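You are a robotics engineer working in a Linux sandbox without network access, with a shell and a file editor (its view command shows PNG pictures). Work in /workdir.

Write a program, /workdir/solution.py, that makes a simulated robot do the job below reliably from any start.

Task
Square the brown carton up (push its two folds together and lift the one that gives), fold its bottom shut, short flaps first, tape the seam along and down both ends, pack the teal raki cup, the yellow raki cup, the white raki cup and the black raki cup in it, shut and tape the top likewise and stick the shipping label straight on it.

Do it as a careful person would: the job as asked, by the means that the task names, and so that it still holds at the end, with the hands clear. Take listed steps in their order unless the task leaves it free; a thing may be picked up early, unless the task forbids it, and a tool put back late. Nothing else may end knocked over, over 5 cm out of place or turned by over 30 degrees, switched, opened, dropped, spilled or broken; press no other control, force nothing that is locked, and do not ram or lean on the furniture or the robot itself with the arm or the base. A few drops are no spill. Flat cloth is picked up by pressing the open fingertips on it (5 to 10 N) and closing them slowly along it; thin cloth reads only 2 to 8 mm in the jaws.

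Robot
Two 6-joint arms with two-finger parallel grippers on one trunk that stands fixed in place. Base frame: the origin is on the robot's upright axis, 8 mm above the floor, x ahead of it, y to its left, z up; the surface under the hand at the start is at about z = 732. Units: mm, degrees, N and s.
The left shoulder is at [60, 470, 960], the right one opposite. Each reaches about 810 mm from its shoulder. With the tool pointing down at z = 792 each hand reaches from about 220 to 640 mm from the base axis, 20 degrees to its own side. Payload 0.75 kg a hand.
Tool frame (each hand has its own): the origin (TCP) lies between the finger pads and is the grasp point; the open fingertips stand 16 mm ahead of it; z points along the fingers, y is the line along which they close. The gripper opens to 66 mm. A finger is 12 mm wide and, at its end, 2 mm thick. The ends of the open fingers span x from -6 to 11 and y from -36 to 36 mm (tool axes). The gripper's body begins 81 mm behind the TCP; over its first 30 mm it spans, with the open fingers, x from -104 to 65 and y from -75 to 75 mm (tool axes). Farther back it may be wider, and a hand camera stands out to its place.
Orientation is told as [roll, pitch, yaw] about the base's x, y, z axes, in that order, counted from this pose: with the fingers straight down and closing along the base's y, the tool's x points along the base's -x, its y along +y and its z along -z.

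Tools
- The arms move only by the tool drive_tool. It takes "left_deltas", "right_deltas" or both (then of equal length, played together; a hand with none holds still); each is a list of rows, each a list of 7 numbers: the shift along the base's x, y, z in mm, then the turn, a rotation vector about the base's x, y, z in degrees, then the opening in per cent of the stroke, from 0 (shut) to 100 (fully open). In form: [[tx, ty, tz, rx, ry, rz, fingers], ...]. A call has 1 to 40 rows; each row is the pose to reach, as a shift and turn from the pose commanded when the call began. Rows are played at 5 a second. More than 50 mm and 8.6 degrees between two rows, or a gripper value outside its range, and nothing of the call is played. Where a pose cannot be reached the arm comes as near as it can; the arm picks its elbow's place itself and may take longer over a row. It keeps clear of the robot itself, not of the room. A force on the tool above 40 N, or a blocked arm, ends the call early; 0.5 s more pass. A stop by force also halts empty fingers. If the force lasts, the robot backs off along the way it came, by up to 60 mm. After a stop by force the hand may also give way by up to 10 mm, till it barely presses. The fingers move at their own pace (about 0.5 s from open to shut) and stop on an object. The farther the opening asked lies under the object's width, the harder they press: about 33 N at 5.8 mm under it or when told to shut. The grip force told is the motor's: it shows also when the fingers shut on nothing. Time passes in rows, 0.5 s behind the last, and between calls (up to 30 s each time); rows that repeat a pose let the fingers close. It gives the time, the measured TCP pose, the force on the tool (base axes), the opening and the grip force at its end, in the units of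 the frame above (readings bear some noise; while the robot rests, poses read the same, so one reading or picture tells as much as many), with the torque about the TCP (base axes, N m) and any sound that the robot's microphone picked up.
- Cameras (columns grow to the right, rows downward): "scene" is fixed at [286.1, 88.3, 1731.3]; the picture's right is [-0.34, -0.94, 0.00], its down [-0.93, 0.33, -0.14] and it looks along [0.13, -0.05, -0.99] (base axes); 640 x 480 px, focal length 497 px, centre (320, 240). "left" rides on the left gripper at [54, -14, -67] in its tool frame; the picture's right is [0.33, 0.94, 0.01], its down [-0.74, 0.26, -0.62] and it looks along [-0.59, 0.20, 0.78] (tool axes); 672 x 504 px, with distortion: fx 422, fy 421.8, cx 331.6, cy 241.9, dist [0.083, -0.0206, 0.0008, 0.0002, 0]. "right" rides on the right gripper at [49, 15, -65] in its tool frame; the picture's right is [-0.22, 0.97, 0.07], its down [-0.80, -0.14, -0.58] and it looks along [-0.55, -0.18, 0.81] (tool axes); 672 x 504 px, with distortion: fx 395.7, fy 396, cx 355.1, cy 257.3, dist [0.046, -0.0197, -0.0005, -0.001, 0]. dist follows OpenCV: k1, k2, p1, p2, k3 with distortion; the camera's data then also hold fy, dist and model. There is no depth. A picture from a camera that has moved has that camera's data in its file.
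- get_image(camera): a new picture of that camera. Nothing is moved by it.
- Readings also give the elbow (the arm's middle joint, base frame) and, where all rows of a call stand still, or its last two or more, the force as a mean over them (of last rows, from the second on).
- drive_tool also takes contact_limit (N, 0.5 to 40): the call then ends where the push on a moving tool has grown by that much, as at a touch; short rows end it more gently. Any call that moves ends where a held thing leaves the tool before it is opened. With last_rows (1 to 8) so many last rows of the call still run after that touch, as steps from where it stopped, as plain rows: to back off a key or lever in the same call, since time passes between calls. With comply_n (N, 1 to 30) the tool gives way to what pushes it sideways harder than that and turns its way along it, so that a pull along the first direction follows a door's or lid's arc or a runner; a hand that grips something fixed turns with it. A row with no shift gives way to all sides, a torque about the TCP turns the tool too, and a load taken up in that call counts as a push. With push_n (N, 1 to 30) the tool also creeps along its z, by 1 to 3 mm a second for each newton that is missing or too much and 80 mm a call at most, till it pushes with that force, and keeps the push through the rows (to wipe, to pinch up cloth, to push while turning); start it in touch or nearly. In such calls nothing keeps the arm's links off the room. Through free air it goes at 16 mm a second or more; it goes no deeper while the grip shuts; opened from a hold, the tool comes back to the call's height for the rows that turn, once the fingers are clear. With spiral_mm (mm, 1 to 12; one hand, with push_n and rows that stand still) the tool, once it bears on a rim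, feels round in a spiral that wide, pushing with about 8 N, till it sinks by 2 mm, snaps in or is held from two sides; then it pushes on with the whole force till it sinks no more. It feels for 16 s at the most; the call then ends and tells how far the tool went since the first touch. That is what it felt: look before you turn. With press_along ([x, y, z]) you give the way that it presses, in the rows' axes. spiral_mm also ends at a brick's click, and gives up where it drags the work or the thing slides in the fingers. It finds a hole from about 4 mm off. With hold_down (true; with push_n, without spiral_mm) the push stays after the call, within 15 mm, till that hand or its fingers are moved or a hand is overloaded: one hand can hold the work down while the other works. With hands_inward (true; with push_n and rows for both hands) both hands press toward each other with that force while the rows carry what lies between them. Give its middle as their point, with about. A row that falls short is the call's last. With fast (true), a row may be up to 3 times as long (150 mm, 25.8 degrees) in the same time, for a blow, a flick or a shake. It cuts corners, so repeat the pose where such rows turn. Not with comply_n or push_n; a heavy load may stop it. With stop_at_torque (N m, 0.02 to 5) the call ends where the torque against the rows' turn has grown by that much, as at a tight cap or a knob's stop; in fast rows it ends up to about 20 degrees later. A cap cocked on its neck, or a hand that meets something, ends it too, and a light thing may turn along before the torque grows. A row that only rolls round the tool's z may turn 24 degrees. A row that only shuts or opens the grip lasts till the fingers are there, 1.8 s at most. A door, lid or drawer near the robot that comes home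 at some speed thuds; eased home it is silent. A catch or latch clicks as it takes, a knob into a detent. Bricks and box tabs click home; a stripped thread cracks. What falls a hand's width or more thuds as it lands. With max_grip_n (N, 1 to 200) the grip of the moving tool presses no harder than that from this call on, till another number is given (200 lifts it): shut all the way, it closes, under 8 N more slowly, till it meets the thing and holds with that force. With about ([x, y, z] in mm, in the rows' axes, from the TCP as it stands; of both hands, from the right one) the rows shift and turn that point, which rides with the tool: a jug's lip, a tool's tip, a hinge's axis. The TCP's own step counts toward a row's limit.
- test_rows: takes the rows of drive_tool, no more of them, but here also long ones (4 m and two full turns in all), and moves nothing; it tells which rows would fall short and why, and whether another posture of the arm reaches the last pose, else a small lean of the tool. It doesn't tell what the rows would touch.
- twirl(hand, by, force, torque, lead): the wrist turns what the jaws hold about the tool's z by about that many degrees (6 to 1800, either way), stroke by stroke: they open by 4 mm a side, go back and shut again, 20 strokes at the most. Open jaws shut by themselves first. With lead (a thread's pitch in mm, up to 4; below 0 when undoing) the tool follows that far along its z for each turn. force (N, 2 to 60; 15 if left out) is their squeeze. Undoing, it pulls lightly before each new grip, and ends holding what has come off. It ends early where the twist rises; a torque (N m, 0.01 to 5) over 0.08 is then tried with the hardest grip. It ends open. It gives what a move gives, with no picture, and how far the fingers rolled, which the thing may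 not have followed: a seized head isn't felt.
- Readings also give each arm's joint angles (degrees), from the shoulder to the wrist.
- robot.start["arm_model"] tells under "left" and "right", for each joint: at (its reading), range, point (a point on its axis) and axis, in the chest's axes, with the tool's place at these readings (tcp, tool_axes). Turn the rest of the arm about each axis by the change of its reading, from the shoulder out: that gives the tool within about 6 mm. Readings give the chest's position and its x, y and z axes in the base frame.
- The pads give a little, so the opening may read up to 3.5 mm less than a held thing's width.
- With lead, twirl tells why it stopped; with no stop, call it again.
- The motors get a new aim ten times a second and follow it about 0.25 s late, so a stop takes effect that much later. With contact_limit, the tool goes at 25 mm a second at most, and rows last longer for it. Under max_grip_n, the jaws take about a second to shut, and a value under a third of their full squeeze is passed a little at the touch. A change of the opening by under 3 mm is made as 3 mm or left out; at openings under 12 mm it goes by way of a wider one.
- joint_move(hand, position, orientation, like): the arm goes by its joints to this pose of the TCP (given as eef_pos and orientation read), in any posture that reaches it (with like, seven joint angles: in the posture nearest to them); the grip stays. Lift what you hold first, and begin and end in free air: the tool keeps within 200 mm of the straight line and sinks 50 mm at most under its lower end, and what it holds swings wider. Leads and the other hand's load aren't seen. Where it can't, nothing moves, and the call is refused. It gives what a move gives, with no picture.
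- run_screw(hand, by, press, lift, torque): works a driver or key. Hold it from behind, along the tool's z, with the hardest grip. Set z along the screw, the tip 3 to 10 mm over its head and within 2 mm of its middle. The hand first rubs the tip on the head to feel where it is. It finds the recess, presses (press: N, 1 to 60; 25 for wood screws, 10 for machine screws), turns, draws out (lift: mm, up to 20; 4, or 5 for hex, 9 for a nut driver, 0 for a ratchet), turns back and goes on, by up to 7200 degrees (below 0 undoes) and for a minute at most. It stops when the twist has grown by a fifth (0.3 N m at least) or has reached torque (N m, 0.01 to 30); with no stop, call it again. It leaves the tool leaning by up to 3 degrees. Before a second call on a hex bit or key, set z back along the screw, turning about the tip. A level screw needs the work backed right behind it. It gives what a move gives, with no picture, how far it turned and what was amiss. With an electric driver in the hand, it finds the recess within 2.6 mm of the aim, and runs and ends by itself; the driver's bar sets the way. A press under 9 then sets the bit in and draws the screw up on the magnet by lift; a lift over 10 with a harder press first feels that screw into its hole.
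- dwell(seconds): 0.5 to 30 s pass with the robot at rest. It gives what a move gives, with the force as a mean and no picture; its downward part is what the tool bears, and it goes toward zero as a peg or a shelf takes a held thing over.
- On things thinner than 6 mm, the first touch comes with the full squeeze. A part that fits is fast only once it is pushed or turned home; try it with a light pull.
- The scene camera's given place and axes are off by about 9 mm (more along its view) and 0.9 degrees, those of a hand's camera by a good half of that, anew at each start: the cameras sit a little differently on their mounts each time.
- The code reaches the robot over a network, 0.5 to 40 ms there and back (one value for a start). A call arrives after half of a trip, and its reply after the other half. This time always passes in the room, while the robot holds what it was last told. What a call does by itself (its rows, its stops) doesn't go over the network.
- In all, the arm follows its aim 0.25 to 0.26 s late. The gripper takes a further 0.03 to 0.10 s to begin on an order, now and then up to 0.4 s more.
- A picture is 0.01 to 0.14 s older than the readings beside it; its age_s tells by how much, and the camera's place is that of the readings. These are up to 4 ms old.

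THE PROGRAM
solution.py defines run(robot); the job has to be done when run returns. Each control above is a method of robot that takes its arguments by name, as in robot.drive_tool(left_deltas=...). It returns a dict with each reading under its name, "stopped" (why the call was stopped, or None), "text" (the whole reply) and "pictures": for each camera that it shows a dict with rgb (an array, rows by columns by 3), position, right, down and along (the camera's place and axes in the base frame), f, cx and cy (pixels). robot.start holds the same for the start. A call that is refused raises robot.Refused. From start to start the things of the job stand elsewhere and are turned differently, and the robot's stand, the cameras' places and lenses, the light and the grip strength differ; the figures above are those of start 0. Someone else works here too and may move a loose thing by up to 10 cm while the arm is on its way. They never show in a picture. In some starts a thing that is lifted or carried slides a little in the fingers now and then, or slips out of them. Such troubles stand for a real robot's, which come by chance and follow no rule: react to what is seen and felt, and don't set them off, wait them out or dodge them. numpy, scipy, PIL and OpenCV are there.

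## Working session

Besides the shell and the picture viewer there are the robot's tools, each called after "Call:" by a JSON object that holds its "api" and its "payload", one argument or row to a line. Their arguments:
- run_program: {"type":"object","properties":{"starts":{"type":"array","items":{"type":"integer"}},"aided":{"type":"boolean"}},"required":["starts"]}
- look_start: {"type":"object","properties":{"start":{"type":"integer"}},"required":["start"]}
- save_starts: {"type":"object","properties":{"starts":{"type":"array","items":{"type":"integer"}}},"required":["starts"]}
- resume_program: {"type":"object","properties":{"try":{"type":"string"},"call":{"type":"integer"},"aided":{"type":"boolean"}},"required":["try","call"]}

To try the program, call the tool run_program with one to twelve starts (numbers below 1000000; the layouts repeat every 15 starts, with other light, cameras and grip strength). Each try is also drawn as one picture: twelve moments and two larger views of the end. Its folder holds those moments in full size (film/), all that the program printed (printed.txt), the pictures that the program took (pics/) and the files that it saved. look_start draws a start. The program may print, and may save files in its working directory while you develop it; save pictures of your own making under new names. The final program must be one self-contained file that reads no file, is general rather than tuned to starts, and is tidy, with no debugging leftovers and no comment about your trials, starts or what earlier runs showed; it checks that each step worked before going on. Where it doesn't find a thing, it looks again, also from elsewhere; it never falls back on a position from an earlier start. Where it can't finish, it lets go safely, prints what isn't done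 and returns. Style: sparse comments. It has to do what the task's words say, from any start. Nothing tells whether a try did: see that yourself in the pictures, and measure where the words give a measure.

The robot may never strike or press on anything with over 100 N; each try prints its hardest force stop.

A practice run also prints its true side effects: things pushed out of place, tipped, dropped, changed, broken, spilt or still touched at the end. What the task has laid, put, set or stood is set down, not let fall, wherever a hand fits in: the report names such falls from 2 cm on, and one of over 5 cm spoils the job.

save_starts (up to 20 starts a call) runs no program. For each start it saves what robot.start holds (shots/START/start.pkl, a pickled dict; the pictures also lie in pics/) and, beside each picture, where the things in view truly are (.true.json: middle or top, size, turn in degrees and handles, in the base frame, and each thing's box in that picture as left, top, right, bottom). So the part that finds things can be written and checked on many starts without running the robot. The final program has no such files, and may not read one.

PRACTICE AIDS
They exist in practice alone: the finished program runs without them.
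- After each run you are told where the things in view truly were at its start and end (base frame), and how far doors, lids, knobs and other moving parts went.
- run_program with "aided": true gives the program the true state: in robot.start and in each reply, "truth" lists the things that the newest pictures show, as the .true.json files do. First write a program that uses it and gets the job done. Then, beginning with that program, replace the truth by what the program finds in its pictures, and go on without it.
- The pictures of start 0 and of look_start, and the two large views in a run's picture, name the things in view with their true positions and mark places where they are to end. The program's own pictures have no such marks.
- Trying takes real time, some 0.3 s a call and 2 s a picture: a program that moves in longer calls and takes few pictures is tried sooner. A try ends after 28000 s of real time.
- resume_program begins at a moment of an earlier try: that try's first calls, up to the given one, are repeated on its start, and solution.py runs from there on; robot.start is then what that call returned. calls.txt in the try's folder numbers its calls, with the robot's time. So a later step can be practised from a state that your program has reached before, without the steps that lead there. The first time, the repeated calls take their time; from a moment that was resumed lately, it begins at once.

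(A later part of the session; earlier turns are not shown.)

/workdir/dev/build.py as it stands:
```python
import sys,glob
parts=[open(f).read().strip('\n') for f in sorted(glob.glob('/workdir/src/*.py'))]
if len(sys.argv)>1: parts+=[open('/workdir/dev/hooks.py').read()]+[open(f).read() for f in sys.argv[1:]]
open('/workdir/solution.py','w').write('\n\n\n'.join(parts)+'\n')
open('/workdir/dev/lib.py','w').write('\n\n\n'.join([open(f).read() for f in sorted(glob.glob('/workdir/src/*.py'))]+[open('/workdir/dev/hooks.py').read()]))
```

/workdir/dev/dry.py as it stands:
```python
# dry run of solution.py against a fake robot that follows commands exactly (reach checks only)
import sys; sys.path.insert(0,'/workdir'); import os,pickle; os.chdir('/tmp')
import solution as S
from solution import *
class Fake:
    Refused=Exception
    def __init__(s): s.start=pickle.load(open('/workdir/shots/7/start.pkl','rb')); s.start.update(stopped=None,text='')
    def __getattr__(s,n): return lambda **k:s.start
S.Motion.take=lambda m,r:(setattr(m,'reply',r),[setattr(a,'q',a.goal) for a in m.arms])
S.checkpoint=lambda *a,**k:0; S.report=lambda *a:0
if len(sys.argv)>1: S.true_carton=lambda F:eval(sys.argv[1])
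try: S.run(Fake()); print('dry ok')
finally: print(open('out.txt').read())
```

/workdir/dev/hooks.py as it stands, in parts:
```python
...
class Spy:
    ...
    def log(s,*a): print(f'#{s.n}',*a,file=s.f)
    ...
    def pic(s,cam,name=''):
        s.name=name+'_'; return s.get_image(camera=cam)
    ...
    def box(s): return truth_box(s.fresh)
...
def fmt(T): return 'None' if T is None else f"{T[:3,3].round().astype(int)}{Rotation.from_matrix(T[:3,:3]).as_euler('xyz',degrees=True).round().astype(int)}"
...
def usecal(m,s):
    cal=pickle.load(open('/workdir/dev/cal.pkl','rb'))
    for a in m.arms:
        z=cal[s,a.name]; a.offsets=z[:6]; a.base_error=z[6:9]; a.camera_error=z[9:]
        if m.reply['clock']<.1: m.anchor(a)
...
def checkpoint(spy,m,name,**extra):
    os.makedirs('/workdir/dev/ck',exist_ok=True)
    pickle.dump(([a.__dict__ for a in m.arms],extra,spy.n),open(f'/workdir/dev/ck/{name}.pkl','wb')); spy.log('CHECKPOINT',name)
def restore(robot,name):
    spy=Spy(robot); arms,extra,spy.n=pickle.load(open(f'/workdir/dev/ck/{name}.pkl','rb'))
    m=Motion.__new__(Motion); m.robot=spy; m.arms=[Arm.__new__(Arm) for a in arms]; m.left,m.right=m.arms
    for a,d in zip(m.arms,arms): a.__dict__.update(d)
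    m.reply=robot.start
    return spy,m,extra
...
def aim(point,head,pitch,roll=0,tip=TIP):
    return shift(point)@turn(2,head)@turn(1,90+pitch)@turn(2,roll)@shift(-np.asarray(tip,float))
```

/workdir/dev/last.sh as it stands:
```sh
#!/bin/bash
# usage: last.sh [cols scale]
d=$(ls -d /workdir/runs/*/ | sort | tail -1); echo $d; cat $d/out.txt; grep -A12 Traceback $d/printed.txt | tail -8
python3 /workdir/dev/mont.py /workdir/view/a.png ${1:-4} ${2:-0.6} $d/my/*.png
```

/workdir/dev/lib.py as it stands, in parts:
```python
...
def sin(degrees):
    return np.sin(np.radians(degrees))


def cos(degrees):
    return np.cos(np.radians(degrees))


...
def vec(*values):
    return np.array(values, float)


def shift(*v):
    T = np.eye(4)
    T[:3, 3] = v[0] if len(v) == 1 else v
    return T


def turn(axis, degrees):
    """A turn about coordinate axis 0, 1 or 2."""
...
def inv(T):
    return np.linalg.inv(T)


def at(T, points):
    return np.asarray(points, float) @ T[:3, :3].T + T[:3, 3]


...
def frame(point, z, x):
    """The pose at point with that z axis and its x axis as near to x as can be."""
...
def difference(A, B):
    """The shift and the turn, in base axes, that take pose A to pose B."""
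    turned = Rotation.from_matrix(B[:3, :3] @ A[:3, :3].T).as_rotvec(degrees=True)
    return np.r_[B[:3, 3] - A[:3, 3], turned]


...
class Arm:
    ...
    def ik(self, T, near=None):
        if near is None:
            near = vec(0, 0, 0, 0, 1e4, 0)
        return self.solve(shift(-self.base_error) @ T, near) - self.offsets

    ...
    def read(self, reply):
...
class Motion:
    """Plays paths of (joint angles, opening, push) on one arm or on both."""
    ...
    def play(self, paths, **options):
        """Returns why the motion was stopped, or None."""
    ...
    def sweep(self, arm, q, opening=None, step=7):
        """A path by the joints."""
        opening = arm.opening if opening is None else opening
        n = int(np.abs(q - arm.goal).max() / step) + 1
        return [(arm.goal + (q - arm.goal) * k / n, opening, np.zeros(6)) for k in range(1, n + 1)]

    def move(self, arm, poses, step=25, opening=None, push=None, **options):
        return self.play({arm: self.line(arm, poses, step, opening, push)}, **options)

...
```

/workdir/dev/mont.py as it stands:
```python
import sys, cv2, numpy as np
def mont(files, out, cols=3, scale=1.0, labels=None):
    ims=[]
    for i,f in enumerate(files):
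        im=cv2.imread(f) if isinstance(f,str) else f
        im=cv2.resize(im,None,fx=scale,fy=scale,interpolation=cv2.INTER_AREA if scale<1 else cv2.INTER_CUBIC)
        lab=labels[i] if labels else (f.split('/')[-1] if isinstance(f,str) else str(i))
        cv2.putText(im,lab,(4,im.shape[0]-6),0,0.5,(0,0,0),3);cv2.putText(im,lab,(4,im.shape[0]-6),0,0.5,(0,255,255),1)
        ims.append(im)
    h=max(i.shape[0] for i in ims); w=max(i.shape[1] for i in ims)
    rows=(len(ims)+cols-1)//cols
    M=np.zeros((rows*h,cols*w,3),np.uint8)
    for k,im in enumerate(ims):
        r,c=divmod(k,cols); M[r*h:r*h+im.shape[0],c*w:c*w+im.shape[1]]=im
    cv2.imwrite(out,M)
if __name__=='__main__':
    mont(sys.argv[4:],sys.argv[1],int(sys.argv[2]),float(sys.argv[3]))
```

View /workdir/view/b.png

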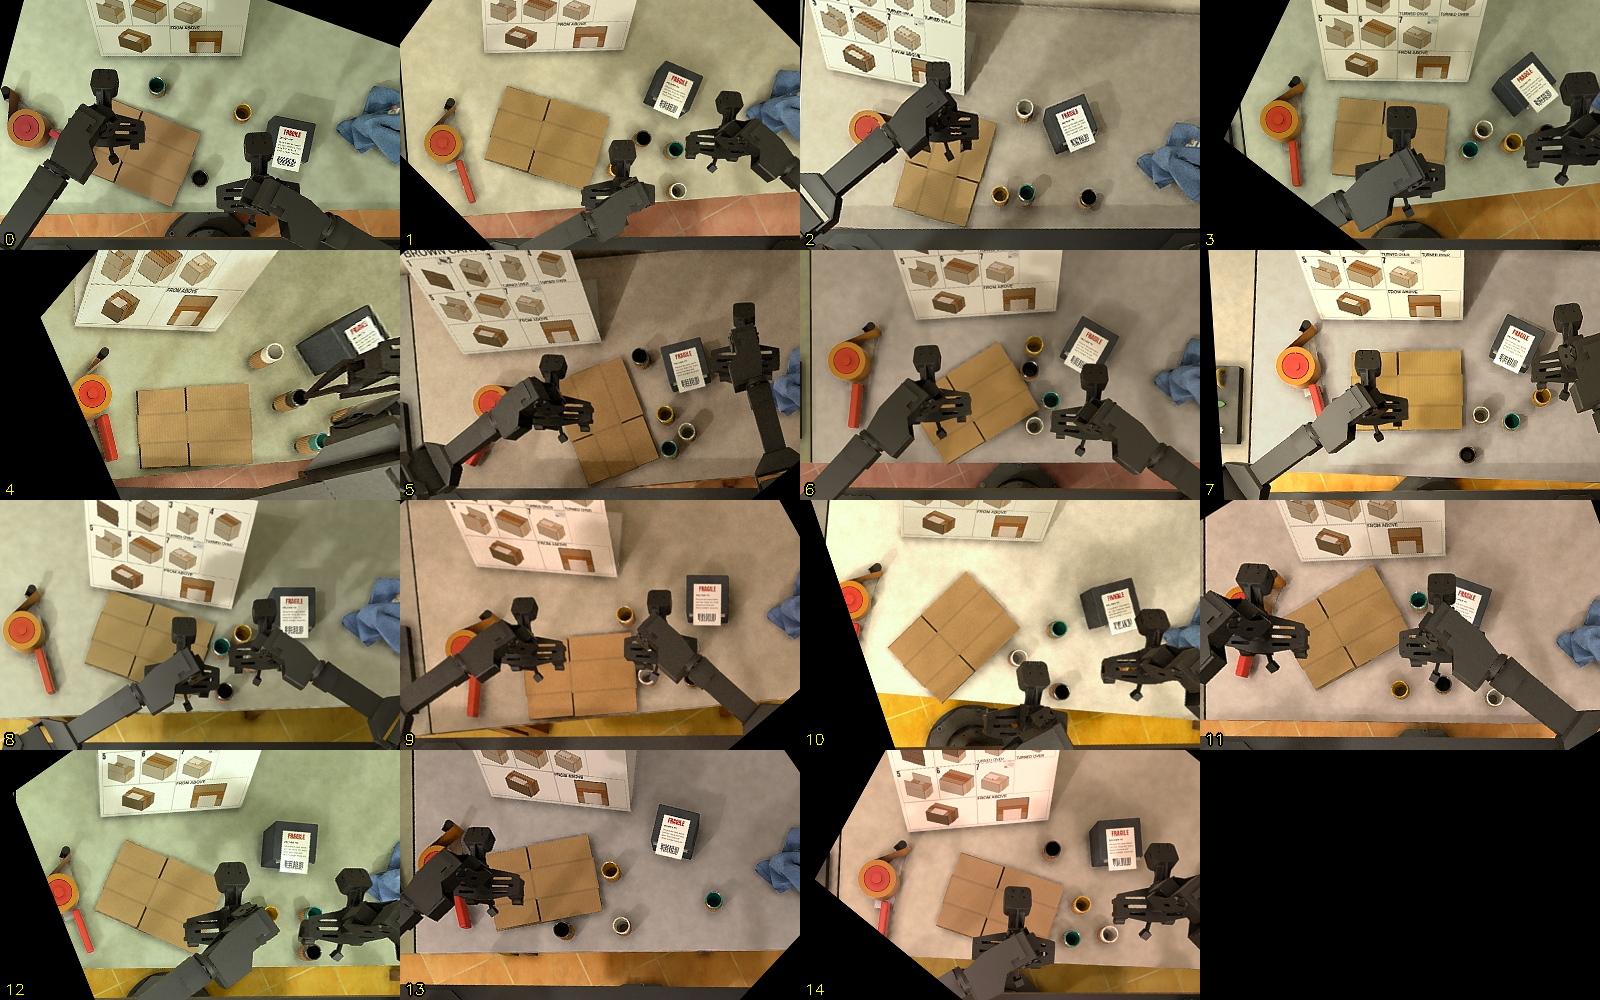

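View /workdir/runs/025_start7/film.png

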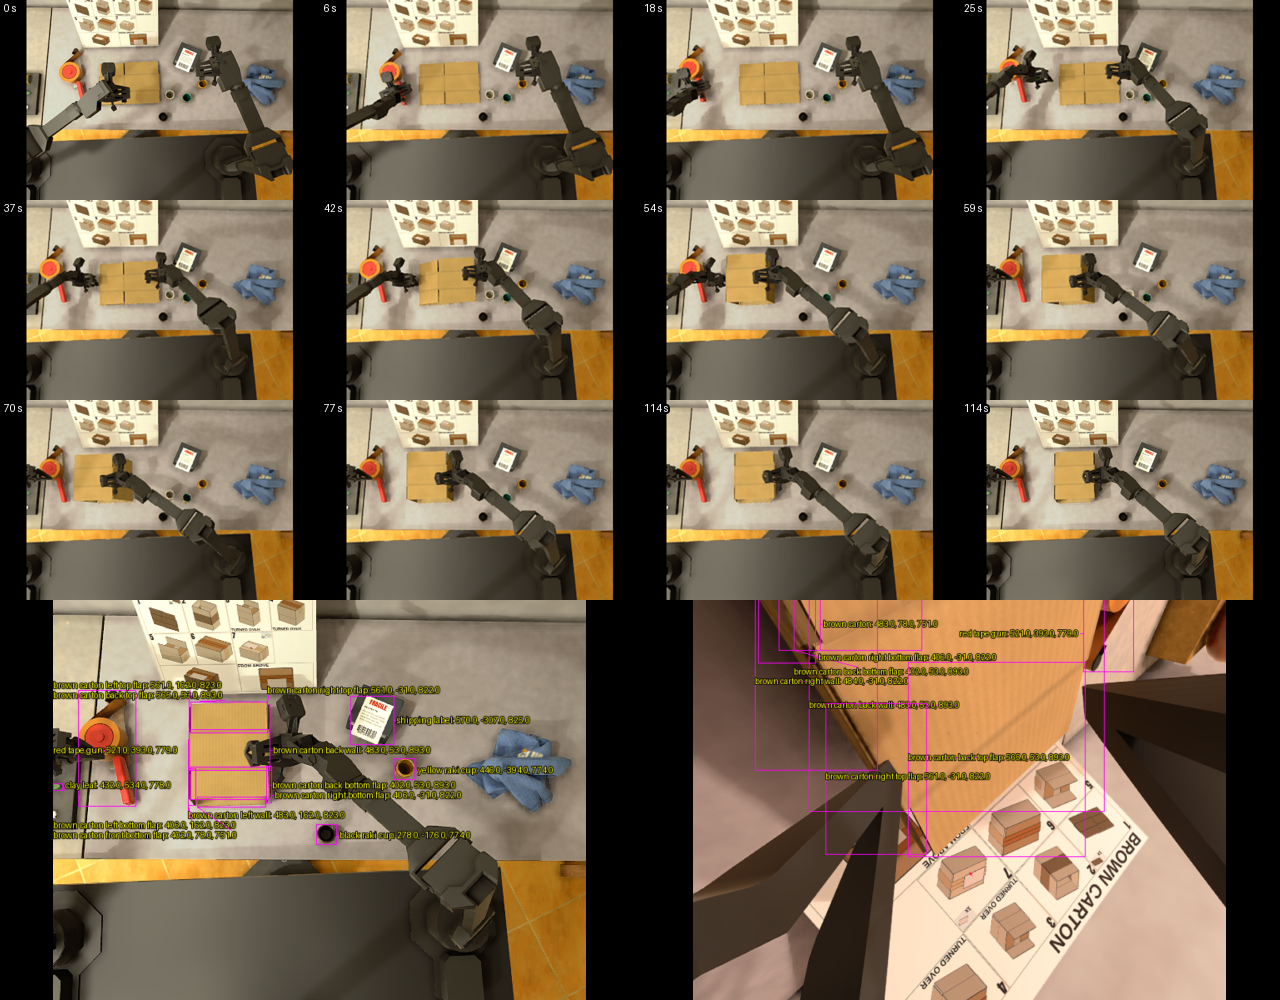

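```bash
cd /workdir && cat > exp/tape1.py <<'EOF'
ROLLER=vec(232,-30,0)
def gunpose(point,head,lean):
    return shift(point)@turn(2,head)@turn(1,lean)@frame(vec(0,0,0),Y,-Z)@shift(-ROLLER)
def run(robot):
    spy=Spy(robot); m=Motion(spy); usecal(m,7); L,R=m.arms
    G=shift(500,289,779)@turn(2,14)@shift(-92.7,-17.6,0)
    def gun(tag):
        g=spy.fresh.get('red tape gun'); s=''
        if g: s=f"h{at(inv(L.pose),g['handles'][0])} c{at(inv(L.pose),g['centre'])} tilt{g['tilt']} z{g['foot_top_z']}"
        spy.log(tag,s,'e',difference(L.target,L.pose),'F',L.force,'w',L.width,fmt(spy.box()[0]))
    grip=frame([50,0,0],[cos(57),0,-sin(57)],-X); T=G@grip
    m.play({L:m.sweep(L,L.ik(shift(0,0,70)@T),50)}); m.move(L,T,6); gun('down'); m.grip(L,0); gun('grip')
    for h in (20,60,250):
        m.move(L,shift(0,0,h)@T,4 if h<100 else 15); gun(f'up{h}')
    spy.pic('left','flat')
    grip=frame([50,0,0],[cos(49),0,-sin(49)],-X)
    P=lambda x,z,lean,y=60:gunpose([x,y,z],0,lean)@grip
    q=L.ik(P(400,850,0),vec(0,0,0,-90,50,90)); spy.log(L.q,q)
    m.play({L:m.sweep(L,q,step=5)}); gun('hang'); spy.pic('left','hang')
    m.play({R:m.sweep(R,R.ik(aim([420,-170,930],80,0),vec(0,0,0,0,-60,0)))}); spy.log(R.q); spy.pic('right','hang')
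    for lean in (-45,0,45,0):
        m.move(L,P(450,850,lean),10); gun(f'lean{lean}'); spy.log(L.q); spy.pic('right')
    checkpoint(spy,m,'gun')
EOF
python3 dev/build.py exp/tape1.py && python3 dev/dry.py 2>&1 | tail -30 | cut -c1-200
```

```text
#9 >> 
#9 [ 37.5  20.5 114.4 -47.2  32.7  92. ] [ 39.1   9.7  96.   52.6  48.2 104.3]
#10 >> 
#10 hang  e [ 92.8 201.6  -3.   68.8 -53.8 -61.9] F [ 0.   0.3 -0.1] w 65.9 None
#11 >> 
#12 >> 
#12 [15.1  5.6 89.1 -0.  86.5 14.9]
#13 >> 
#14 >> 
#14 lean-45  e [69.9  0.  74.5 -0.  45.   0. ] F [ 0.   0.3 -0.1] w 65.9 None
#14 [ 39.1   9.7  96.   52.6  48.2 104.3]
#15 >> 
#16 >> 
#16 lean0  e [-119.9    0.   -74.5    0.   -45.    -0. ] F [ 0.   0.3 -0.1] w 65.9 None
#16 [ 60.1   2.9 130.2  12.3 -17.3 118.8]
#17 >> 

Traceback (most recent call last):
  File "/workdir/dev/dry.py", line 12, in <module>
    try: S.run(Fake()); print('dry ok')
         ~~~~~^^^^^^^^
  File "/workdir/solution.py", line 489, in run
    m.move(L,P(450,850,lean),10); gun(f'lean{lean}'); spy.log(L.q); spy.pic('right')
    ~~~~~~^^^^^^^^^^^^^^^^^^^^^^
  File "/workdir/solution.py", line 283, in move
    return self.play({arm: self.line(arm, poses, step, opening, push)}, **options)
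                           ~~~~~~~~~^^^^^^^^^^^^^^^^^^^^^^^^^^^^^^^^^
  File "/workdir/solution.py", line 271, in line
    raise Failed(f"the {arm.name} hand cannot reach {origin(T).round()} {q.round()}")
solution.Failed: the left hand cannot reach [ 557.   60. 1000.] [ 25.  63.  11.  61.  96. 143.]
```

```bash
cd /workdir && python3 - <<'EOF'
s=open('exp/tape1.py').read()
s=s.replace("P=lambda x,z,lean,y=60:gunpose([x,y,z],0,lean)@grip","P=lambda s,z,lean:gunpose([470+s*cos(43),50+s*sin(43),z],43,lean)@grip")
s=s.replace("P(400,850,0),vec(0,0,0,-90,50,90)","P(0,850,0),vec(0,0,0,0,50,90)").replace("P(450,850,lean)","P(0,850,lean)")
s=s.replace("aim([420,-170,930],80,0),vec(0,0,0,0,-60,0)","aim([520,-150,950],90,0),vec(0,0,0,0,-60,0)")
open('exp/tape1.py','w').write(s)
s=open('dev/dry.py').read()
s=s.replace("S.Motion.take=lambda m,r:(setattr(m,'reply',r),[setattr(a,'q',a.goal) for a in m.arms])","""S.Motion.take=lambda m,r:setattr(m,'reply',r)
_p=S.Motion.play
S.Motion.play=lambda m,*a,**k:(_p(m,*a,**k),[setattr(a,'q',a.goal) for a in m.arms])[0]""").replace("text='')","text='clock')")
open('dev/dry.py','w').write(s)
EOF
python3 dev/build.py exp/tape1.py && python3 dev/dry.py 2>&1 | tail -14 | cut -c1-200
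```

```text
Traceback (most recent call last):
  File "/workdir/dev/dry.py", line 14, in <module>
    try: S.run(Fake()); print('dry ok')
         ~~~~~^^^^^^^^
  File "/workdir/solution.py", line 489, in run
    m.move(L,P(0,850,lean),10); gun(f'lean{lean}'); spy.log(L.q); spy.pic('right')
    ~~~~~~^^^^^^^^^^^^^^^^^^^^
  File "/workdir/solution.py", line 283, in move
    return self.play({arm: self.line(arm, poses, step, opening, push)}, **options)
                           ~~~~~~~~~^^^^^^^^^^^^^^^^^^^^^^^^^^^^^^^^^
  File "/workdir/solution.py", line 271, in line
    raise Failed(f"the {arm.name} hand cannot reach {origin(T).round()} {q.round()}")
solution.Failed: the left hand cannot reach [ 448.   30. 1032.] [  49.   16.   87.   -1.   26. -175.]
```

```bash
cd /workdir && python3 - <<'EOF'
s=open('exp/tape1.py').read()
s=s.replace("[cos(57),0,-sin(57)],-X)","[cos(57),0,-sin(57)],X)").replace("[cos(49),0,-sin(49)],-X)","[cos(51),0,-sin(51)],X)").replace("vec(0,0,0,0,50,90)","vec(0,0,0,0,50,0)")
open('exp/tape1.py','w').write(s)
EOF
python3 dev/build.py exp/tape1.py && python3 dev/dry.py 2>&1 | tail -24 | cut -c1-200
```

```text
dry ok
#4 down  e [0. 0. 0. 0. 0. 0.] F [ 0.   0.3 -0.1] w 65.9 None
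#5 grip  e [0. 0. 0. 0. 0. 0.] F [ 0.   0.3 -0.1] w 65.9 None
#6 up20  e [0. 0. 0. 0. 0. 0.] F [ 0.   0.3 -0.1] w 65.9 None
#7 up60  e [0. 0. 0. 0. 0. 0.] F [ 0.   0.3 -0.1] w 65.9 None
#8 up250  e [0. 0. 0. 0. 0. 0.] F [ 0.   0.3 -0.1] w 65.9 None
#9 [  37.5    3.5   97.5  -26.4   59.4 -117.6] [48.6 15.1 89.3 -1.6 23.1  5.2]
#10 hang  e [0. 0. 0. 0. 0. 0.] F [ 0.   0.3 -0.1] w 65.9 None
#12 [ 11.5  41.5  88.5 -78.6 -79.8  53.8]
#14 lean-45  e [0. 0. 0. 0. 0. 0.] F [ 0.   0.3 -0.1] w 65.9 None
#14 [ 74.1  33.   82.8 -72.6  50.2  50.5]
#16 lean0  e [0. 0. 0. 0. 0. 0.] F [ 0.   0.3 -0.1] w 65.9 None
#16 [48.6 15.1 89.3 -1.6 23.1  5.2]
#18 lean45  e [0. 0. 0. 0. 0. 0.] F [ 0.   0.3 -0.1] w 65.9 None
#18 [ 20.   27.9  82.9  75.8  49.5 -45.3]
#20 lean0  e [0. 0. 0. 0. 0. 0.] F [ 0.   0.3 -0.1] w 65.9 None
#20 [48.6 15.1 89.3 -1.6 23.1  5.2]
```

Call:
{"api": "run_program", "payload": {
  "starts": [7],
  "aided": true
}}

```text
start 7: the program ran to its end; ended at 48 s after 20 calls; force stops 0; side effects: pk gun is still touched; picture: runs/026_start7/film.png
truly, at the start (base frame, mm): brown carton middle [472.0, 71.0, 751.0], turned -90.0 degrees; teal raki cup middle [374.0, -305.0, 774.0], turned -58.0 degrees; brown carton inside top [432.0, 71.0, 823.0], turned -90.0 degrees; yellow raki cup middle [446.0, -394.0, 774.0], turned 70.0 degrees; white raki cup middle [393.0, -216.0, 774.0], turned 126.0 degrees; black raki cup middle [278.0, -176.0, 774.0], turned 14.0 degrees; shipping label middle [570.0, -307.0, 825.0], turned -116.0 degrees; brown carton left bottom flap middle [394.0, 96.0, 758.0], turned to 0.0 degrees (shut 90.0, open 0.0); brown carton front bottom flap middle [390.0, 70.0, 751.0], turned to 0.0 degrees (shut 90.0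, open 0.0); brown carton back bottom flap middle [391.0, -69.0, 760.0], turned to 0.0 degrees (shut 90.0, open 0.0); brown carton left wall middle [472.0, 96.0, 758.0], turned to 2.0 degrees (shut 90.0, open 0.0); brown carton back wall middle [473.0, -69.0, 760.0], turned to 178.0 degrees (shut 90.0, open 0.0); label feeder middle [594.0, -319.0, 787.0], turned -116.0 degrees; brown carton right wall middle [473.0, -94.0, 754.0], turned to 2.0 degrees (shut 90.0, open 0.0); brown carton left top flap middle [549.0, 97.0, 758.0], turned to 0.0 degrees (shut 90.0, open 0.0); brown carton front top flap middle [553.0, 71.0, 751.0], turned to 0.0 degrees (shut 90.0, open 0.0)
truly, at the end (base frame, mm): teal raki cup middle [374.0, -305.0, 774.0], turned -58.0 degrees; brown carton inside top [432.0, 71.0, 823.0], turned -90.0 degrees; yellow raki cup middle [446.0, -394.0, 774.0], turned 70.0 degrees; white raki cup middle [393.0, -216.0, 774.0], turned 126.0 degrees; black raki cup middle [278.0, -176.0, 774.0], turned 14.0 degrees; shipping label middle [570.0, -307.0, 825.0], turned -116.0 degrees; red tape gun middle [438.0, 14.0, 972.0], turned -46.0 degrees; brown carton back top flap middle [554.0, -68.0, 760.0], turned to 0.0 degrees (shut 90.0, open 0.0); brown carton back wall middle [473.0, -69.0, 760.0], turned to 178.0 degrees (shut 90.0, open 0.0); label feeder middle [594.0, -319.0, 787.0], turned -116.0 degrees; brown carton back bottom flap middle [391.0, -69.0, 760.0], turned to 0.0 degrees (shut 90.0, open 0.0); brown carton left wall middle [472.0, 96.0, 758.0], turned to 2.0 degrees (shut 90.0, open 0.0); brown carton left bottom flap middle [394.0, 96.0, 758.0], turned to 0.0 degrees (shut 90.0, open 0.0); brown carton front bottom flap middle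 [390.0, 70.0, 751.0], turned to 0.0 degrees (shut 90.0, open 0.0); brown carton left top flap middle [549.0, 97.0, 758.0], turned to 0.0 degrees (shut 90.0, open 0.0); brown carton front top flap middle [553.0, 71.0, 751.0], turned to 0.0 degrees (shut 90.0, open 0.0)
truly, parts that move: brown carton left bottom flap turns from 90 (shut) to 0 (open) degrees: 0 at the start, 0 to 0 on the way, 0 at the end; brown carton front bottom flap turns from 90 (shut) to 0 (open) degrees: 0 at the start, 0 to 0 on the way, 0 at the end; brown carton back bottom flap turns from 90 (shut) to 0 (open) degrees: 0 at the start, 0 to 0 on the way, 0 at the end; brown carton left wall turns from 90 (shut) to 0 (open) degrees: 2 at the start, 2 to 2 on the way, 2 at the end; brown carton back wall turns from 90 (shut) to 0 (open) degrees: 178 at the start, 178 to 178 on the way, 178 at the end; brown carton right wall turns from 90 (shut) to 0 (open) degrees: 2 at the start, 2 to 2 on the way, 2 at the end; brown carton left top flap turns from 90 (shut) to 0 (open) degrees: 0 at the start, 0 to 0 on the way, 0 at the end; brown carton front top flap turns from 90 (shut) to 0 (open) degrees: 0 at the start, 0 to 0 on the way, 0 at the end
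```

```bash
cd /workdir && dev/last.sh 4 0.6
```

```text
/workdir/runs/026_start7/
#3 down h[-41.5   0.9 -27.7] c[ 36.6 -17.5  22.9] tilt0 z[750.0, 808.0] e [-0.6  0.2 -0.7  0.   0.1 -0.2] F [0.4 0.2 0.8] w 49.9 [472  71 750][  0   1 -90]
#4 grip h[-40.1  -0.1 -27.7] c[ 38.1 -17.9  22.9] tilt0 z[750.0, 808.0] e [-0.6  0.2 -1.5 -0.1  0.1  0.1] F [-1.8  0.   1.1] w 21.8 [472  71 750][  0   1 -90]
#5 up20 h[-37.9   0.1 -31.4] c[ 36.6 -18.   25.7] tilt5 z[749.0, 833.0] e [-2.6  2.8 -6.2  0.5  0.7  0.5] F [ 1.9 -2.1 -5.7] w 21.8 [472  71 750][  0   1 -90]
#6 up60 h[-28.1   0.4 -38.6] c[ 32.5 -17.2  33.1] tilt17 z[747.0, 895.0] e [-3.1  3.2 -7.6  0.5  0.9  0.6] F [-0.1  0.2 -6. ] w 21.8 [472  71 750][  0   1 -90]
#7 up250 h[-26.    0.5 -40.3] c[ 30.3 -16.9  34.5] tilt22 z[921.0, 1090.0] e [-2.1  0.9 -9.7  0.3  1.5  0.4] F [ 0.6  0.5 -5.6] w 21.8 [472  71 750][  0   1 -90]
#8 [  37.4    4.3   98.   -25.6   59.5 -117.6] [48.6 15.1 89.3 -1.6 23.1  5.2]
#9 hang h[-25.2  -1.3 -39.6] c[ 30.8 -17.8  34.9] tilt103 z[820.0, 1133.0] e [-1.7  1.4 -9.9  1.2  1.   0.2] F [-1.4  2.6 -4.5] w 21.8 [472  71 750][  0   0 -90]
#11 [ 11.6  41.4  88.7 -78.4 -79.2  53.5]
#13 lean-45 h[-25.9  -0.1 -39.9] c[ 29.7 -17.4  35. ] tilt99 z[748.0, 1058.0] e [ -1.6   1.7 -10.    0.4   1.2   0.2] F [-1.1  4.2 -3.7] w 21.8 [472  71 750][  0   0 -90]
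#13 [ 74.1  33.5  83.3 -71.7  49.8  50.7]
#15 lean0 h[-25.3  -0.8 -40.4] c[ 30.4 -18.3  35.8] tilt103 z[816.0, 1129.0] e [ -0.8   2.  -13.5   1.6   1.   -0.2] F [ 0.3 -0.9 -6.9] w 21.8 [472  71 750][  0   0 -90]
#15 [48.5 15.9 89.8 -1.4 23.6  4.7]
#17 lean45 h[-25.4  -2.  -39.4] c[ 30.5 -18.2  35.5] tilt99 z[814.0, 1126.0] e [-0.9  1.2 -9.5  1.3  0.2 -0.3] F [-3.1  0.9 -4. ] w 21.8 [472  71 750][  0   0 -90]
#17 [ 20.1  28.4  83.2  74.8  49.3 -45.4]
#19 lean0 h[-25.2  -0.7 -39.3] c[ 30.1 -17.6  36.1] tilt103 z[816.0, 1129.0] e [ -2.4   1.1 -13.7   1.2   1.1  -0.2] F [ 0.4  0.1 -4.9] w 21.8 [472  71 750][  0   0 -90]
#19 [48.6 15.8 90.2 -1.2 23.1  4.9]
#20 CHECKPOINT gun
```

View /workdir/view/a.png

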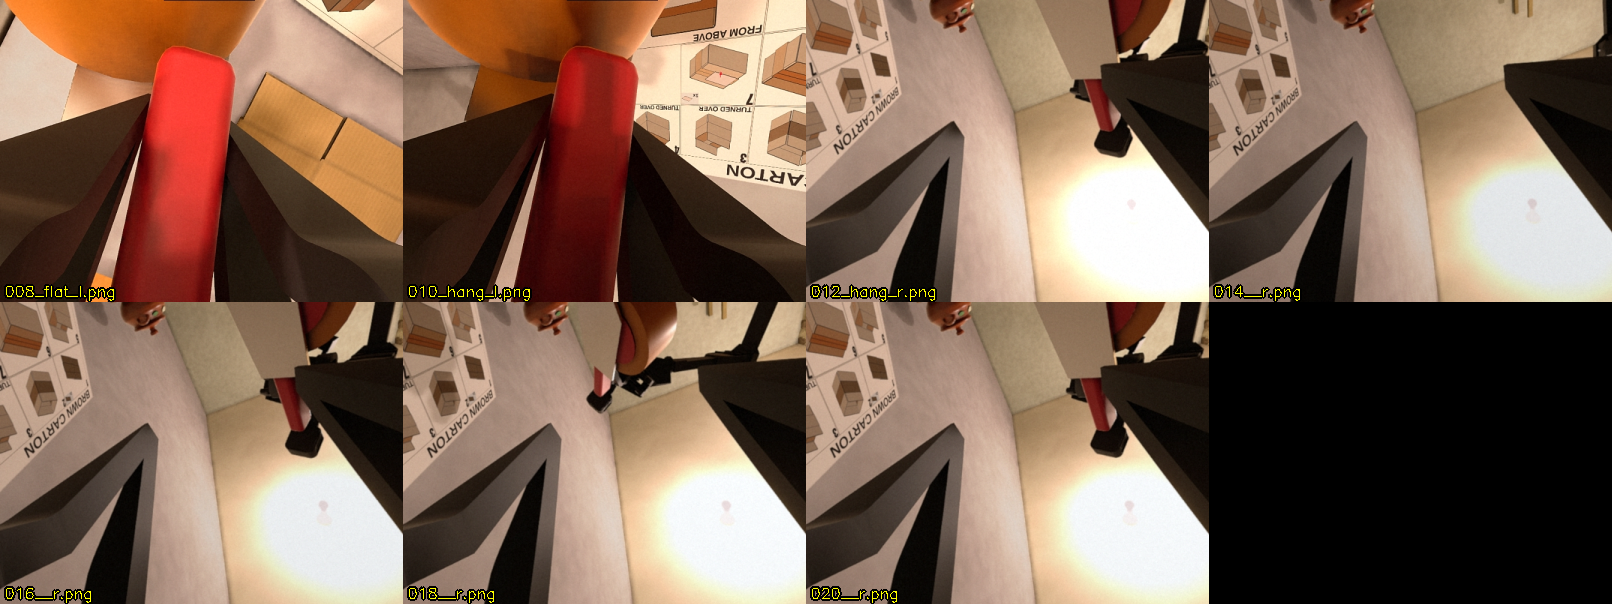

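```bash
cd /workdir && cat >> dev/hooks.py <<'EOF'
ROLLER=vec(232,-30,0)
def gunpose(point,head,lean):
    return shift(point)@turn(2,head)@turn(1,lean)@frame(vec(0,0,0),Y,-Z)@shift(-ROLLER)
def gunlog(spy,L,tag):
    g=spy.fresh.get('red tape gun'); s=''
    if g: s=f"h{at(inv(L.pose),g['handles'][0]).round()} c{at(inv(L.pose),g['centre']).round()}"
    new=[k for k in spy.fresh if not any(w in k for w in('flap','wall','cup','carton','inside','label','gun','leaf','shirt'))]
    spy.log(tag,s,'e',difference(L.target,L.pose).round(),'F',L.force,'w',L.width,fmt(spy.box()[0]),new or '')
EOF
cat > exp/tape2.py <<'EOF'
def run(robot):
    spy,m,e=restore(robot,'gun'); L,R=m.arms
    grip=frame([47,0,0],[cos(32.5),0,-sin(32.5)],X); L.load=(5,vec(40,-15,55))
    P=lambda s,z,lean:gunpose([470+s*cos(43),30+s*sin(43),z],43,lean)@grip
    m.move(L,P(-70,830,0)); gunlog(spy,L,'over')
    a=aim([540,-120,762],100,55); m.play({R:m.sweep(R,R.ik(shift(0,0,40)@a,R.q))}); m.move(R,a,4); m.move(R,a,push=[0,0,-8]); spy.pic('right','over')
    for z in (800,785,778,773): m.move(L,P(-70,z,0),4); gunlog(spy,L,f'z{z}')
    spy.pic('right','touch')
    for s in (-70,-50,-30,0,30,60):
        m.move(L,P(s,773,0),4,push=[0,0,-5]); gunlog(spy,L,f's{s}')
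        if s in(0,60): spy.pic('right',f's{s}')
    checkpoint(spy,m,'gun2')
    for lean in (-20,-40,-50,-60):
        m.move(L,P(60,773,lean),10,push=[0,0,-3]); gunlog(spy,L,f'lean{lean}')
        if lean<-30: spy.pic('right',f'l{lean}')
    m.move(L,P(90,810,lean),4); gunlog(spy,L,'off'); spy.pic('right','off')
EOF
python3 dev/build.py exp/tape2.py && python3 dev/dry.py 2>&1 | tail -4 | cut -c1-200
```

```text
#42 lean-50  e [0. 0. 0. 0. 0. 0.] F [ 0.4  0.1 -4.9] w 21.8 None 
#44 lean-60  e [0. 0. 0. 0. 0. 0.] F [ 0.4  0.1 -4.9] w 21.8 None 
#46 off  e [0. 0. 0. 0. 0. 0.] F [ 0.4  0.1 -4.9] w 21.8 None 
```

Call:
{"api": "resume_program", "payload": {
  "try": "026_start7",
  "call": 20,
  "aided": true
}}

```text
start 7: the program ran to its end; ended at 82 s after 27 calls; force stops 0; side effects: pk carton back is still touched; pk carton back top is still touched; pk gun is still touched; picture: runs/027_start7/film.png
truly, at the start (base frame, mm): brown carton middle [472.0, 71.0, 751.0], turned -90.0 degrees; teal raki cup middle [374.0, -305.0, 774.0], turned -58.0 degrees; brown carton inside top [432.0, 71.0, 823.0], turned -90.0 degrees; yellow raki cup middle [446.0, -394.0, 774.0], turned 70.0 degrees; white raki cup middle [393.0, -216.0, 774.0], turned 126.0 degrees; black raki cup middle [278.0, -176.0, 774.0], turned 14.0 degrees; shipping label middle [570.0, -307.0, 825.0], turned -116.0 degrees; brown carton left bottom flap middle [394.0, 96.0, 758.0], turned to 0.0 degrees (shut 90.0, open 0.0); brown carton front bottom flap middle [390.0, 70.0, 751.0], turned to 0.0 degrees (shut 90.0, open 0.0); brown carton back bottom flap middle [391.0, -69.0, 760.0], turned to 0.0 degrees (shut 90.0, open 0.0); brown carton left wall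 middle [472.0, 96.0, 758.0], turned to 2.0 degrees (shut 90.0, open 0.0); brown carton back wall middle [473.0, -69.0, 760.0], turned to 178.0 degrees (shut 90.0, open 0.0); label feeder middle [594.0, -319.0, 787.0], turned -116.0 degrees; brown carton right wall middle [473.0, -94.0, 754.0], turned to 2.0 degrees (shut 90.0, open 0.0); brown carton left top flap middle [549.0, 97.0, 758.0], turned to 0.0 degrees (shut 90.0, open 0.0); brown carton front top flap middle [553.0, 71.0, 751.0], turned to 0.0 degrees (shut 90.0, open 0.0)
truly, at the end (base frame, mm): brown carton middle [471.0, 71.0, 755.0], turned -89.0 degrees; teal raki cup middle [374.0, -305.0, 774.0], turned -58.0 degrees; brown carton inside top [431.0, 68.0, 826.0], turned -89.0 degrees; yellow raki cup middle [446.0, -394.0, 774.0], turned 70.0 degrees; white raki cup middle [393.0, -216.0, 774.0], turned 126.0 degrees; black raki cup middle [278.0, -176.0, 774.0], turned 14.0 degrees; shipping label middle [570.0, -307.0, 825.0], turned -116.0 degrees; brown carton right top flap middle [551.0, -93.0, 751.0], turned to 0.0 degrees (shut 90.0, open 0.0); brown carton back top flap middle [555.0, -68.0, 758.0], turned to 0.4 degrees (shut 90.0, open 0.0); red tape gun middle [421.0, -6.0, 844.0], turned 52.0 degrees; brown carton back wall middle [474.0, -69.0, 759.0], turned to 178.0 degrees (shut 90.0, open 0.0); brown carton back bottom flap middle [392.0, -71.0, 758.0], turned to 0.4 degrees (shut 90.0, open 0.0); brown carton front bottom flap middle [390.0, 69.0, 755.0], turned to -0.0 degrees (shut 90.0, open 0.0); brown carton left bottom flap middle [393.0, 94.0, 762.0], turned to 0.0 degrees (shut 90.0, open 0.0); brown carton left wall middle [470.0, 96.0, 762.0], turned to 2.0 degrees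 (shut 90.0, open 0.0); brown carton front top flap middle [552.0, 73.0, 755.0], turned to -0.0 degrees (shut 90.0, open 0.0)
truly, parts that move: brown carton left bottom flap turns from 90 (shut) to 0 (open) degrees: 0 at the start, 0 to 0 on the way, 0 at the end; brown carton front bottom flap turns from 90 (shut) to 0 (open) degrees: 0 at the start, 0 to 0 on the way, -0 at the end; brown carton back bottom flap turns from 90 (shut) to 0 (open) degrees: 0 at the start, 0 to 0.4 on the way, 0.4 at the end; brown carton left wall turns from 90 (shut) to 0 (open) degrees: 2 at the start, 2 to 2 on the way, 2 at the end; brown carton back wall turns from 90 (shut) to 0 (open) degrees: 178 at the start, 178 to 178 on the way, 178 at the end; brown carton right wall turns from 90 (shut) to 0 (open) degrees: 2 at the start, 2 to 2 on the way, 2 at the end; brown carton left top flap turns from 90 (shut) to 0 (open) degrees: 0 at the start, 0 to 0 on the way, 0 at the end; brown carton front top flap turns from 90 (shut) to 0 (open) degrees: 0 at the start, 0 to 0 on the way, -0 at the end
```

```bash
cd /workdir && dev/last.sh 4 0.6
```

```text
/workdir/runs/027_start7/
#21 over h[-26.  -1. -40.] c[ 30. -18.  36.] e [-2. -0. -0. -0.  0. -0.] F [-2.4  3.3 -5.4] w 21.8 [472  71 750][  0   0 -90] 
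#26 z800 h[-25.  -0. -39.] c[ 30. -17.  36.] e [-2. -2. -1. -0.  0. -0.] F [ 1.3 -1.1 -2.6] w 21.8 [471  71 753][  0   2 -89] 
#27 z785 h[-25.  -1. -40.] c[ 31. -18.  35.] e [-2. -2. -0. -0.  0. -0.] F [ 0.  -0.2 -3.3] w 21.8 [471  71 753][  0   2 -89] 
#28 z778 h[-26.  -1. -40.] c[ 30. -18.  36.] e [-2. -2. -1. -0.  0. -0.] F [ 1.  -0.2 -3. ] w 21.8 [471  71 753][  0   2 -89] 
#29 z773 h[-25.  -0. -40.] c[ 30. -17.  35.] e [-1. -3.  4. -1. -0. -0.] F [ 0.5 -0.5 -0.1] w 21.8 [471  71 753][  0   2 -89] 
#31 s-70 h[-25.  -1. -40.] c[ 31. -18.  35.] e [-1. -3.  4. -1. -1. -0.] F [-0.1 -1.7  3.7] w 21.8 [471  71 753][  0   2 -89] 
#32 s-50 h[-25.  -1. -40.] c[ 31. -18.  35.] e [-4. -4.  5. -0. -0. -1.] F [ 2.3 -3.8  2.9] w 21.8 [471  71 753][  0   2 -89] 
#33 s-30 h[-25.  -1. -40.] c[ 31. -17.  35.] e [-4. -4.  5. -1. -0. -1.] F [ 2.2 -3.9  1.3] w 21.8 [471  71 753][  0   2 -89] 
#34 s0 h[-25.  -1. -40.] c[ 31. -17.  35.] e [-2. -3.  6. -0. -0. -0.] F [ 1.5 -3.8  1.9] w 21.8 [471  71 753][  0   2 -89] 
#36 s30 h[-25.  -1. -40.] c[ 31. -18.  35.] e [-2. -3.  5. -1. -0. -1.] F [ 0.6 -1.8  1.6] w 21.8 [471  71 753][  0   2 -89] 
#37 s60 h[-26.  -1. -40.] c[ 31. -18.  35.] e [-2. -3.  5. -0. -0. -1.] F [-1.7  0.7  0.9] w 21.8 [471  71 753][  0   2 -89] 
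#38 CHECKPOINT gun2
#39 lean-20 h[-25.  -1. -40.] c[ 31. -17.  35.] e [ 1. -1.  2.  0. -0. -0.] F [-1.7  2.6 -1.1] w 21.8 [471  71 753][  0   2 -89] 
#40 lean-40 h[-25.  -0. -41.] c[ 30. -17.  35.] e [ 1.  1.  1.  0. -0.  0.] F [-1.7  4.5 -0.9] w 21.8 [471  71 753][  0   2 -89] 
#42 lean-50 h[-29.  -0. -39.] c[ 33. -17.  33.] e [ 0. -6. 20. -0. -2. -1.] F [-3.3  3.3  9.7] w 21.8 [471  71 753][  0   2 -89] 
#44 lean-60 h[-31.  -3. -37.] c[ 33. -14.  32.] e [-10. -16.  33.  -1.  -3.  -3.] F [-5.7  1.4 15.5] w 22.6 [471  71 753][  0   2 -89] 
#46 off h[-29.   0. -39.] c[ 31. -17.  31.] e [-2. -4.  4. -0. -1. -1.] F [ 1.  -5.4 -4.7] w 21.8 [471  71 753][  0   2 -89] 
```

View /workdir/view/a.png

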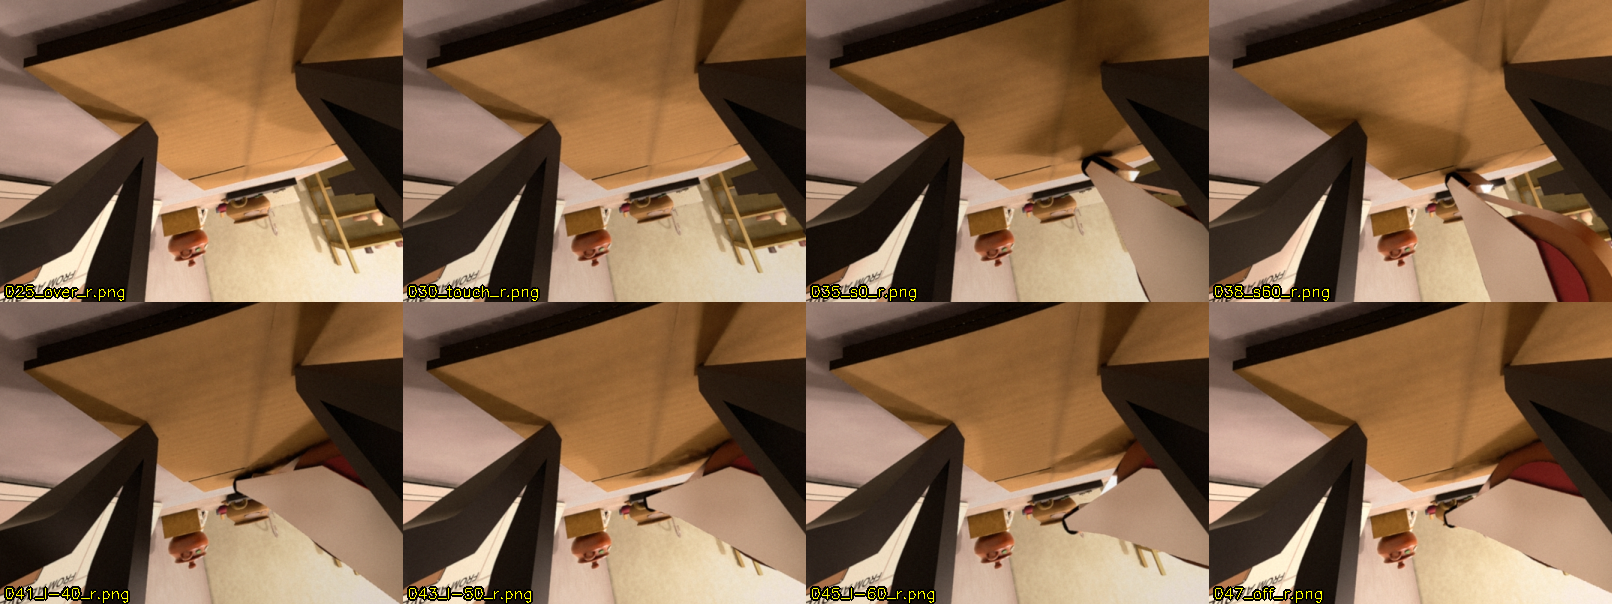

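```bash
cd /workdir && ls runs/*/my | grep -v json | tr '\n' ' ' | cut -c1-3500; python3 - <<'EOF'
import cv2,numpy as np
a=cv2.imread('runs/027_start7/my/035_s0_r.png')[220:400,420:660]; b=cv2.imread('runs/027_start7/my/038_s60_r.png')[240:420,360:600]
cv2.imwrite('view/a.png',cv2.resize(np.hstack([a,b])[::-1,::-1],None,fx=3,fy=3,interpolation=cv2.INTER_CUBIC))
EOF
```

```text
runs/004_start1/my: s.png v00.png v01.png v02.png v03.png v04.png v05.png v06.png v07.png v08.png v09.png v10.png v11.png v12.png  runs/005_start14/my: left00.png left01.png left02.png left03.png left04.png left05.png left06.png left07.png left08.png left09.png left10.png left11.png left12.png left13.png left14.png left15.png left16.png left17.png left18.png left19.png left20.png left21.png left22.png left23.png left24.png left25.png right00.png right01.png right02.png right03.png right04.png right05.png right06.png right07.png right08.png right09.png right10.png right11.png right12.png right13.png right14.png right15.png right16.png right17.png right18.png right19.png right20.png right21.png right22.png right23.png right24.png right25.png scene.png  runs/005_start3/my: left00.png left01.png left02.png left03.png left04.png left05.png left06.png left07.png left08.png left09.png left10.png left11.png left12.png left13.png left14.png left15.png left16.png left17.png left18.png left19.png left20.png left21.png left22.png left23.png left24.png left25.png right00.png right01.png right02.png right03.png right04.png right05.png right06.png right07.png right08.png right09.png right10.png right11.png right12.png right13.png right14.png right15.png right16.png right17.png right18.png right19.png right20.png right21.png right22.png right23.png right24.png right25.png scene.png  runs/005_start7/my: left00.png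 left01.png left02.png left03.png left04.png left05.png left06.png left07.png left08.png left09.png left10.png left11.png left12.png left13.png left14.png left15.png left16.png left17.png left18.png left19.png left20.png left21.png left22.png left23.png left24.png left25.png right00.png right01.png right02.png right03.png right04.png right05.png right06.png right07.png right08.png right09.png right10.png right11.png right12.png right13.png right14.png right15.png right16.png right17.png right18.png right19.png right20.png right21.png right22.png right23.png right24.png right25.png scene.png  runs/006_start7/my: h0.png h1.png h2.png h3.png h4.png h5.png  runs/009_start7/my: 011__r.png 012__l.png 013__s.png 016__s.png 018__s.png 020__s.png 022__s.png 024__s.png 025__r.png 028__s.png 030__s.png 032__s.png 038__s.png 039__r.png  runs/010_start7/my: 007__r.png 008__l.png 009__s.png 012__s.png 014__s.png 016__s.png 018__s.png 019__r.png 020__l.png  runs/012_start7/my: 005__r.png 006__l.png 007__s.png 011__s.png 013__s.png 015__s.png 017__s.png 018__r.png 019__l.png  runs/013_start7/my: 005__r.png 006__l.png 019__r.png 020__l.png 021__s.png 026__r.png 027__l.png 028__s.png  runs/014_start7/my: 005__r.png 006__l.png 015__r.png 016__l.png 020__r.png 021__l.png  runs/015_start7/my: 024__r.png 025__l.png 026__s.png  runs/016_start7/my: 026__r.png 027__l.png 028__s.png  runs/017_start7/my: 025__r.png 026__l.png 027__s.png  runs/018_start7/my: 003__l.png 005__l.png 007__l.png 011__l.png 015__l.png 017__l.png 018__s.png  runs/019_start7/my: 007__l.png 028__r.png 029__l.png 030__s.png  runs/020_start7/my: 007__l.png 045__r.png 046__l.png 047__s.png 056__r.png 057__l.png 058__s.png  runs/021_start7/my: 007__l.png  runs/022_start7/my: 007__l.png  runs/023_start7/my: 034__l.png 045__l.png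 051__l.png 052__s.png  runs/024_start7/my: 033__r.png 034__l.png 038__r.png 044__r.png 045__l.png  runs/025_start7/my: 007__l.png 037__r.png  runs/026_start7/my: 008_flat_l.png 010_hang_l.png 012_hang_r.png 014__r.png 016__r.png 018__r.png 020__r.png  runs/027_start7/my: 025_ov
```

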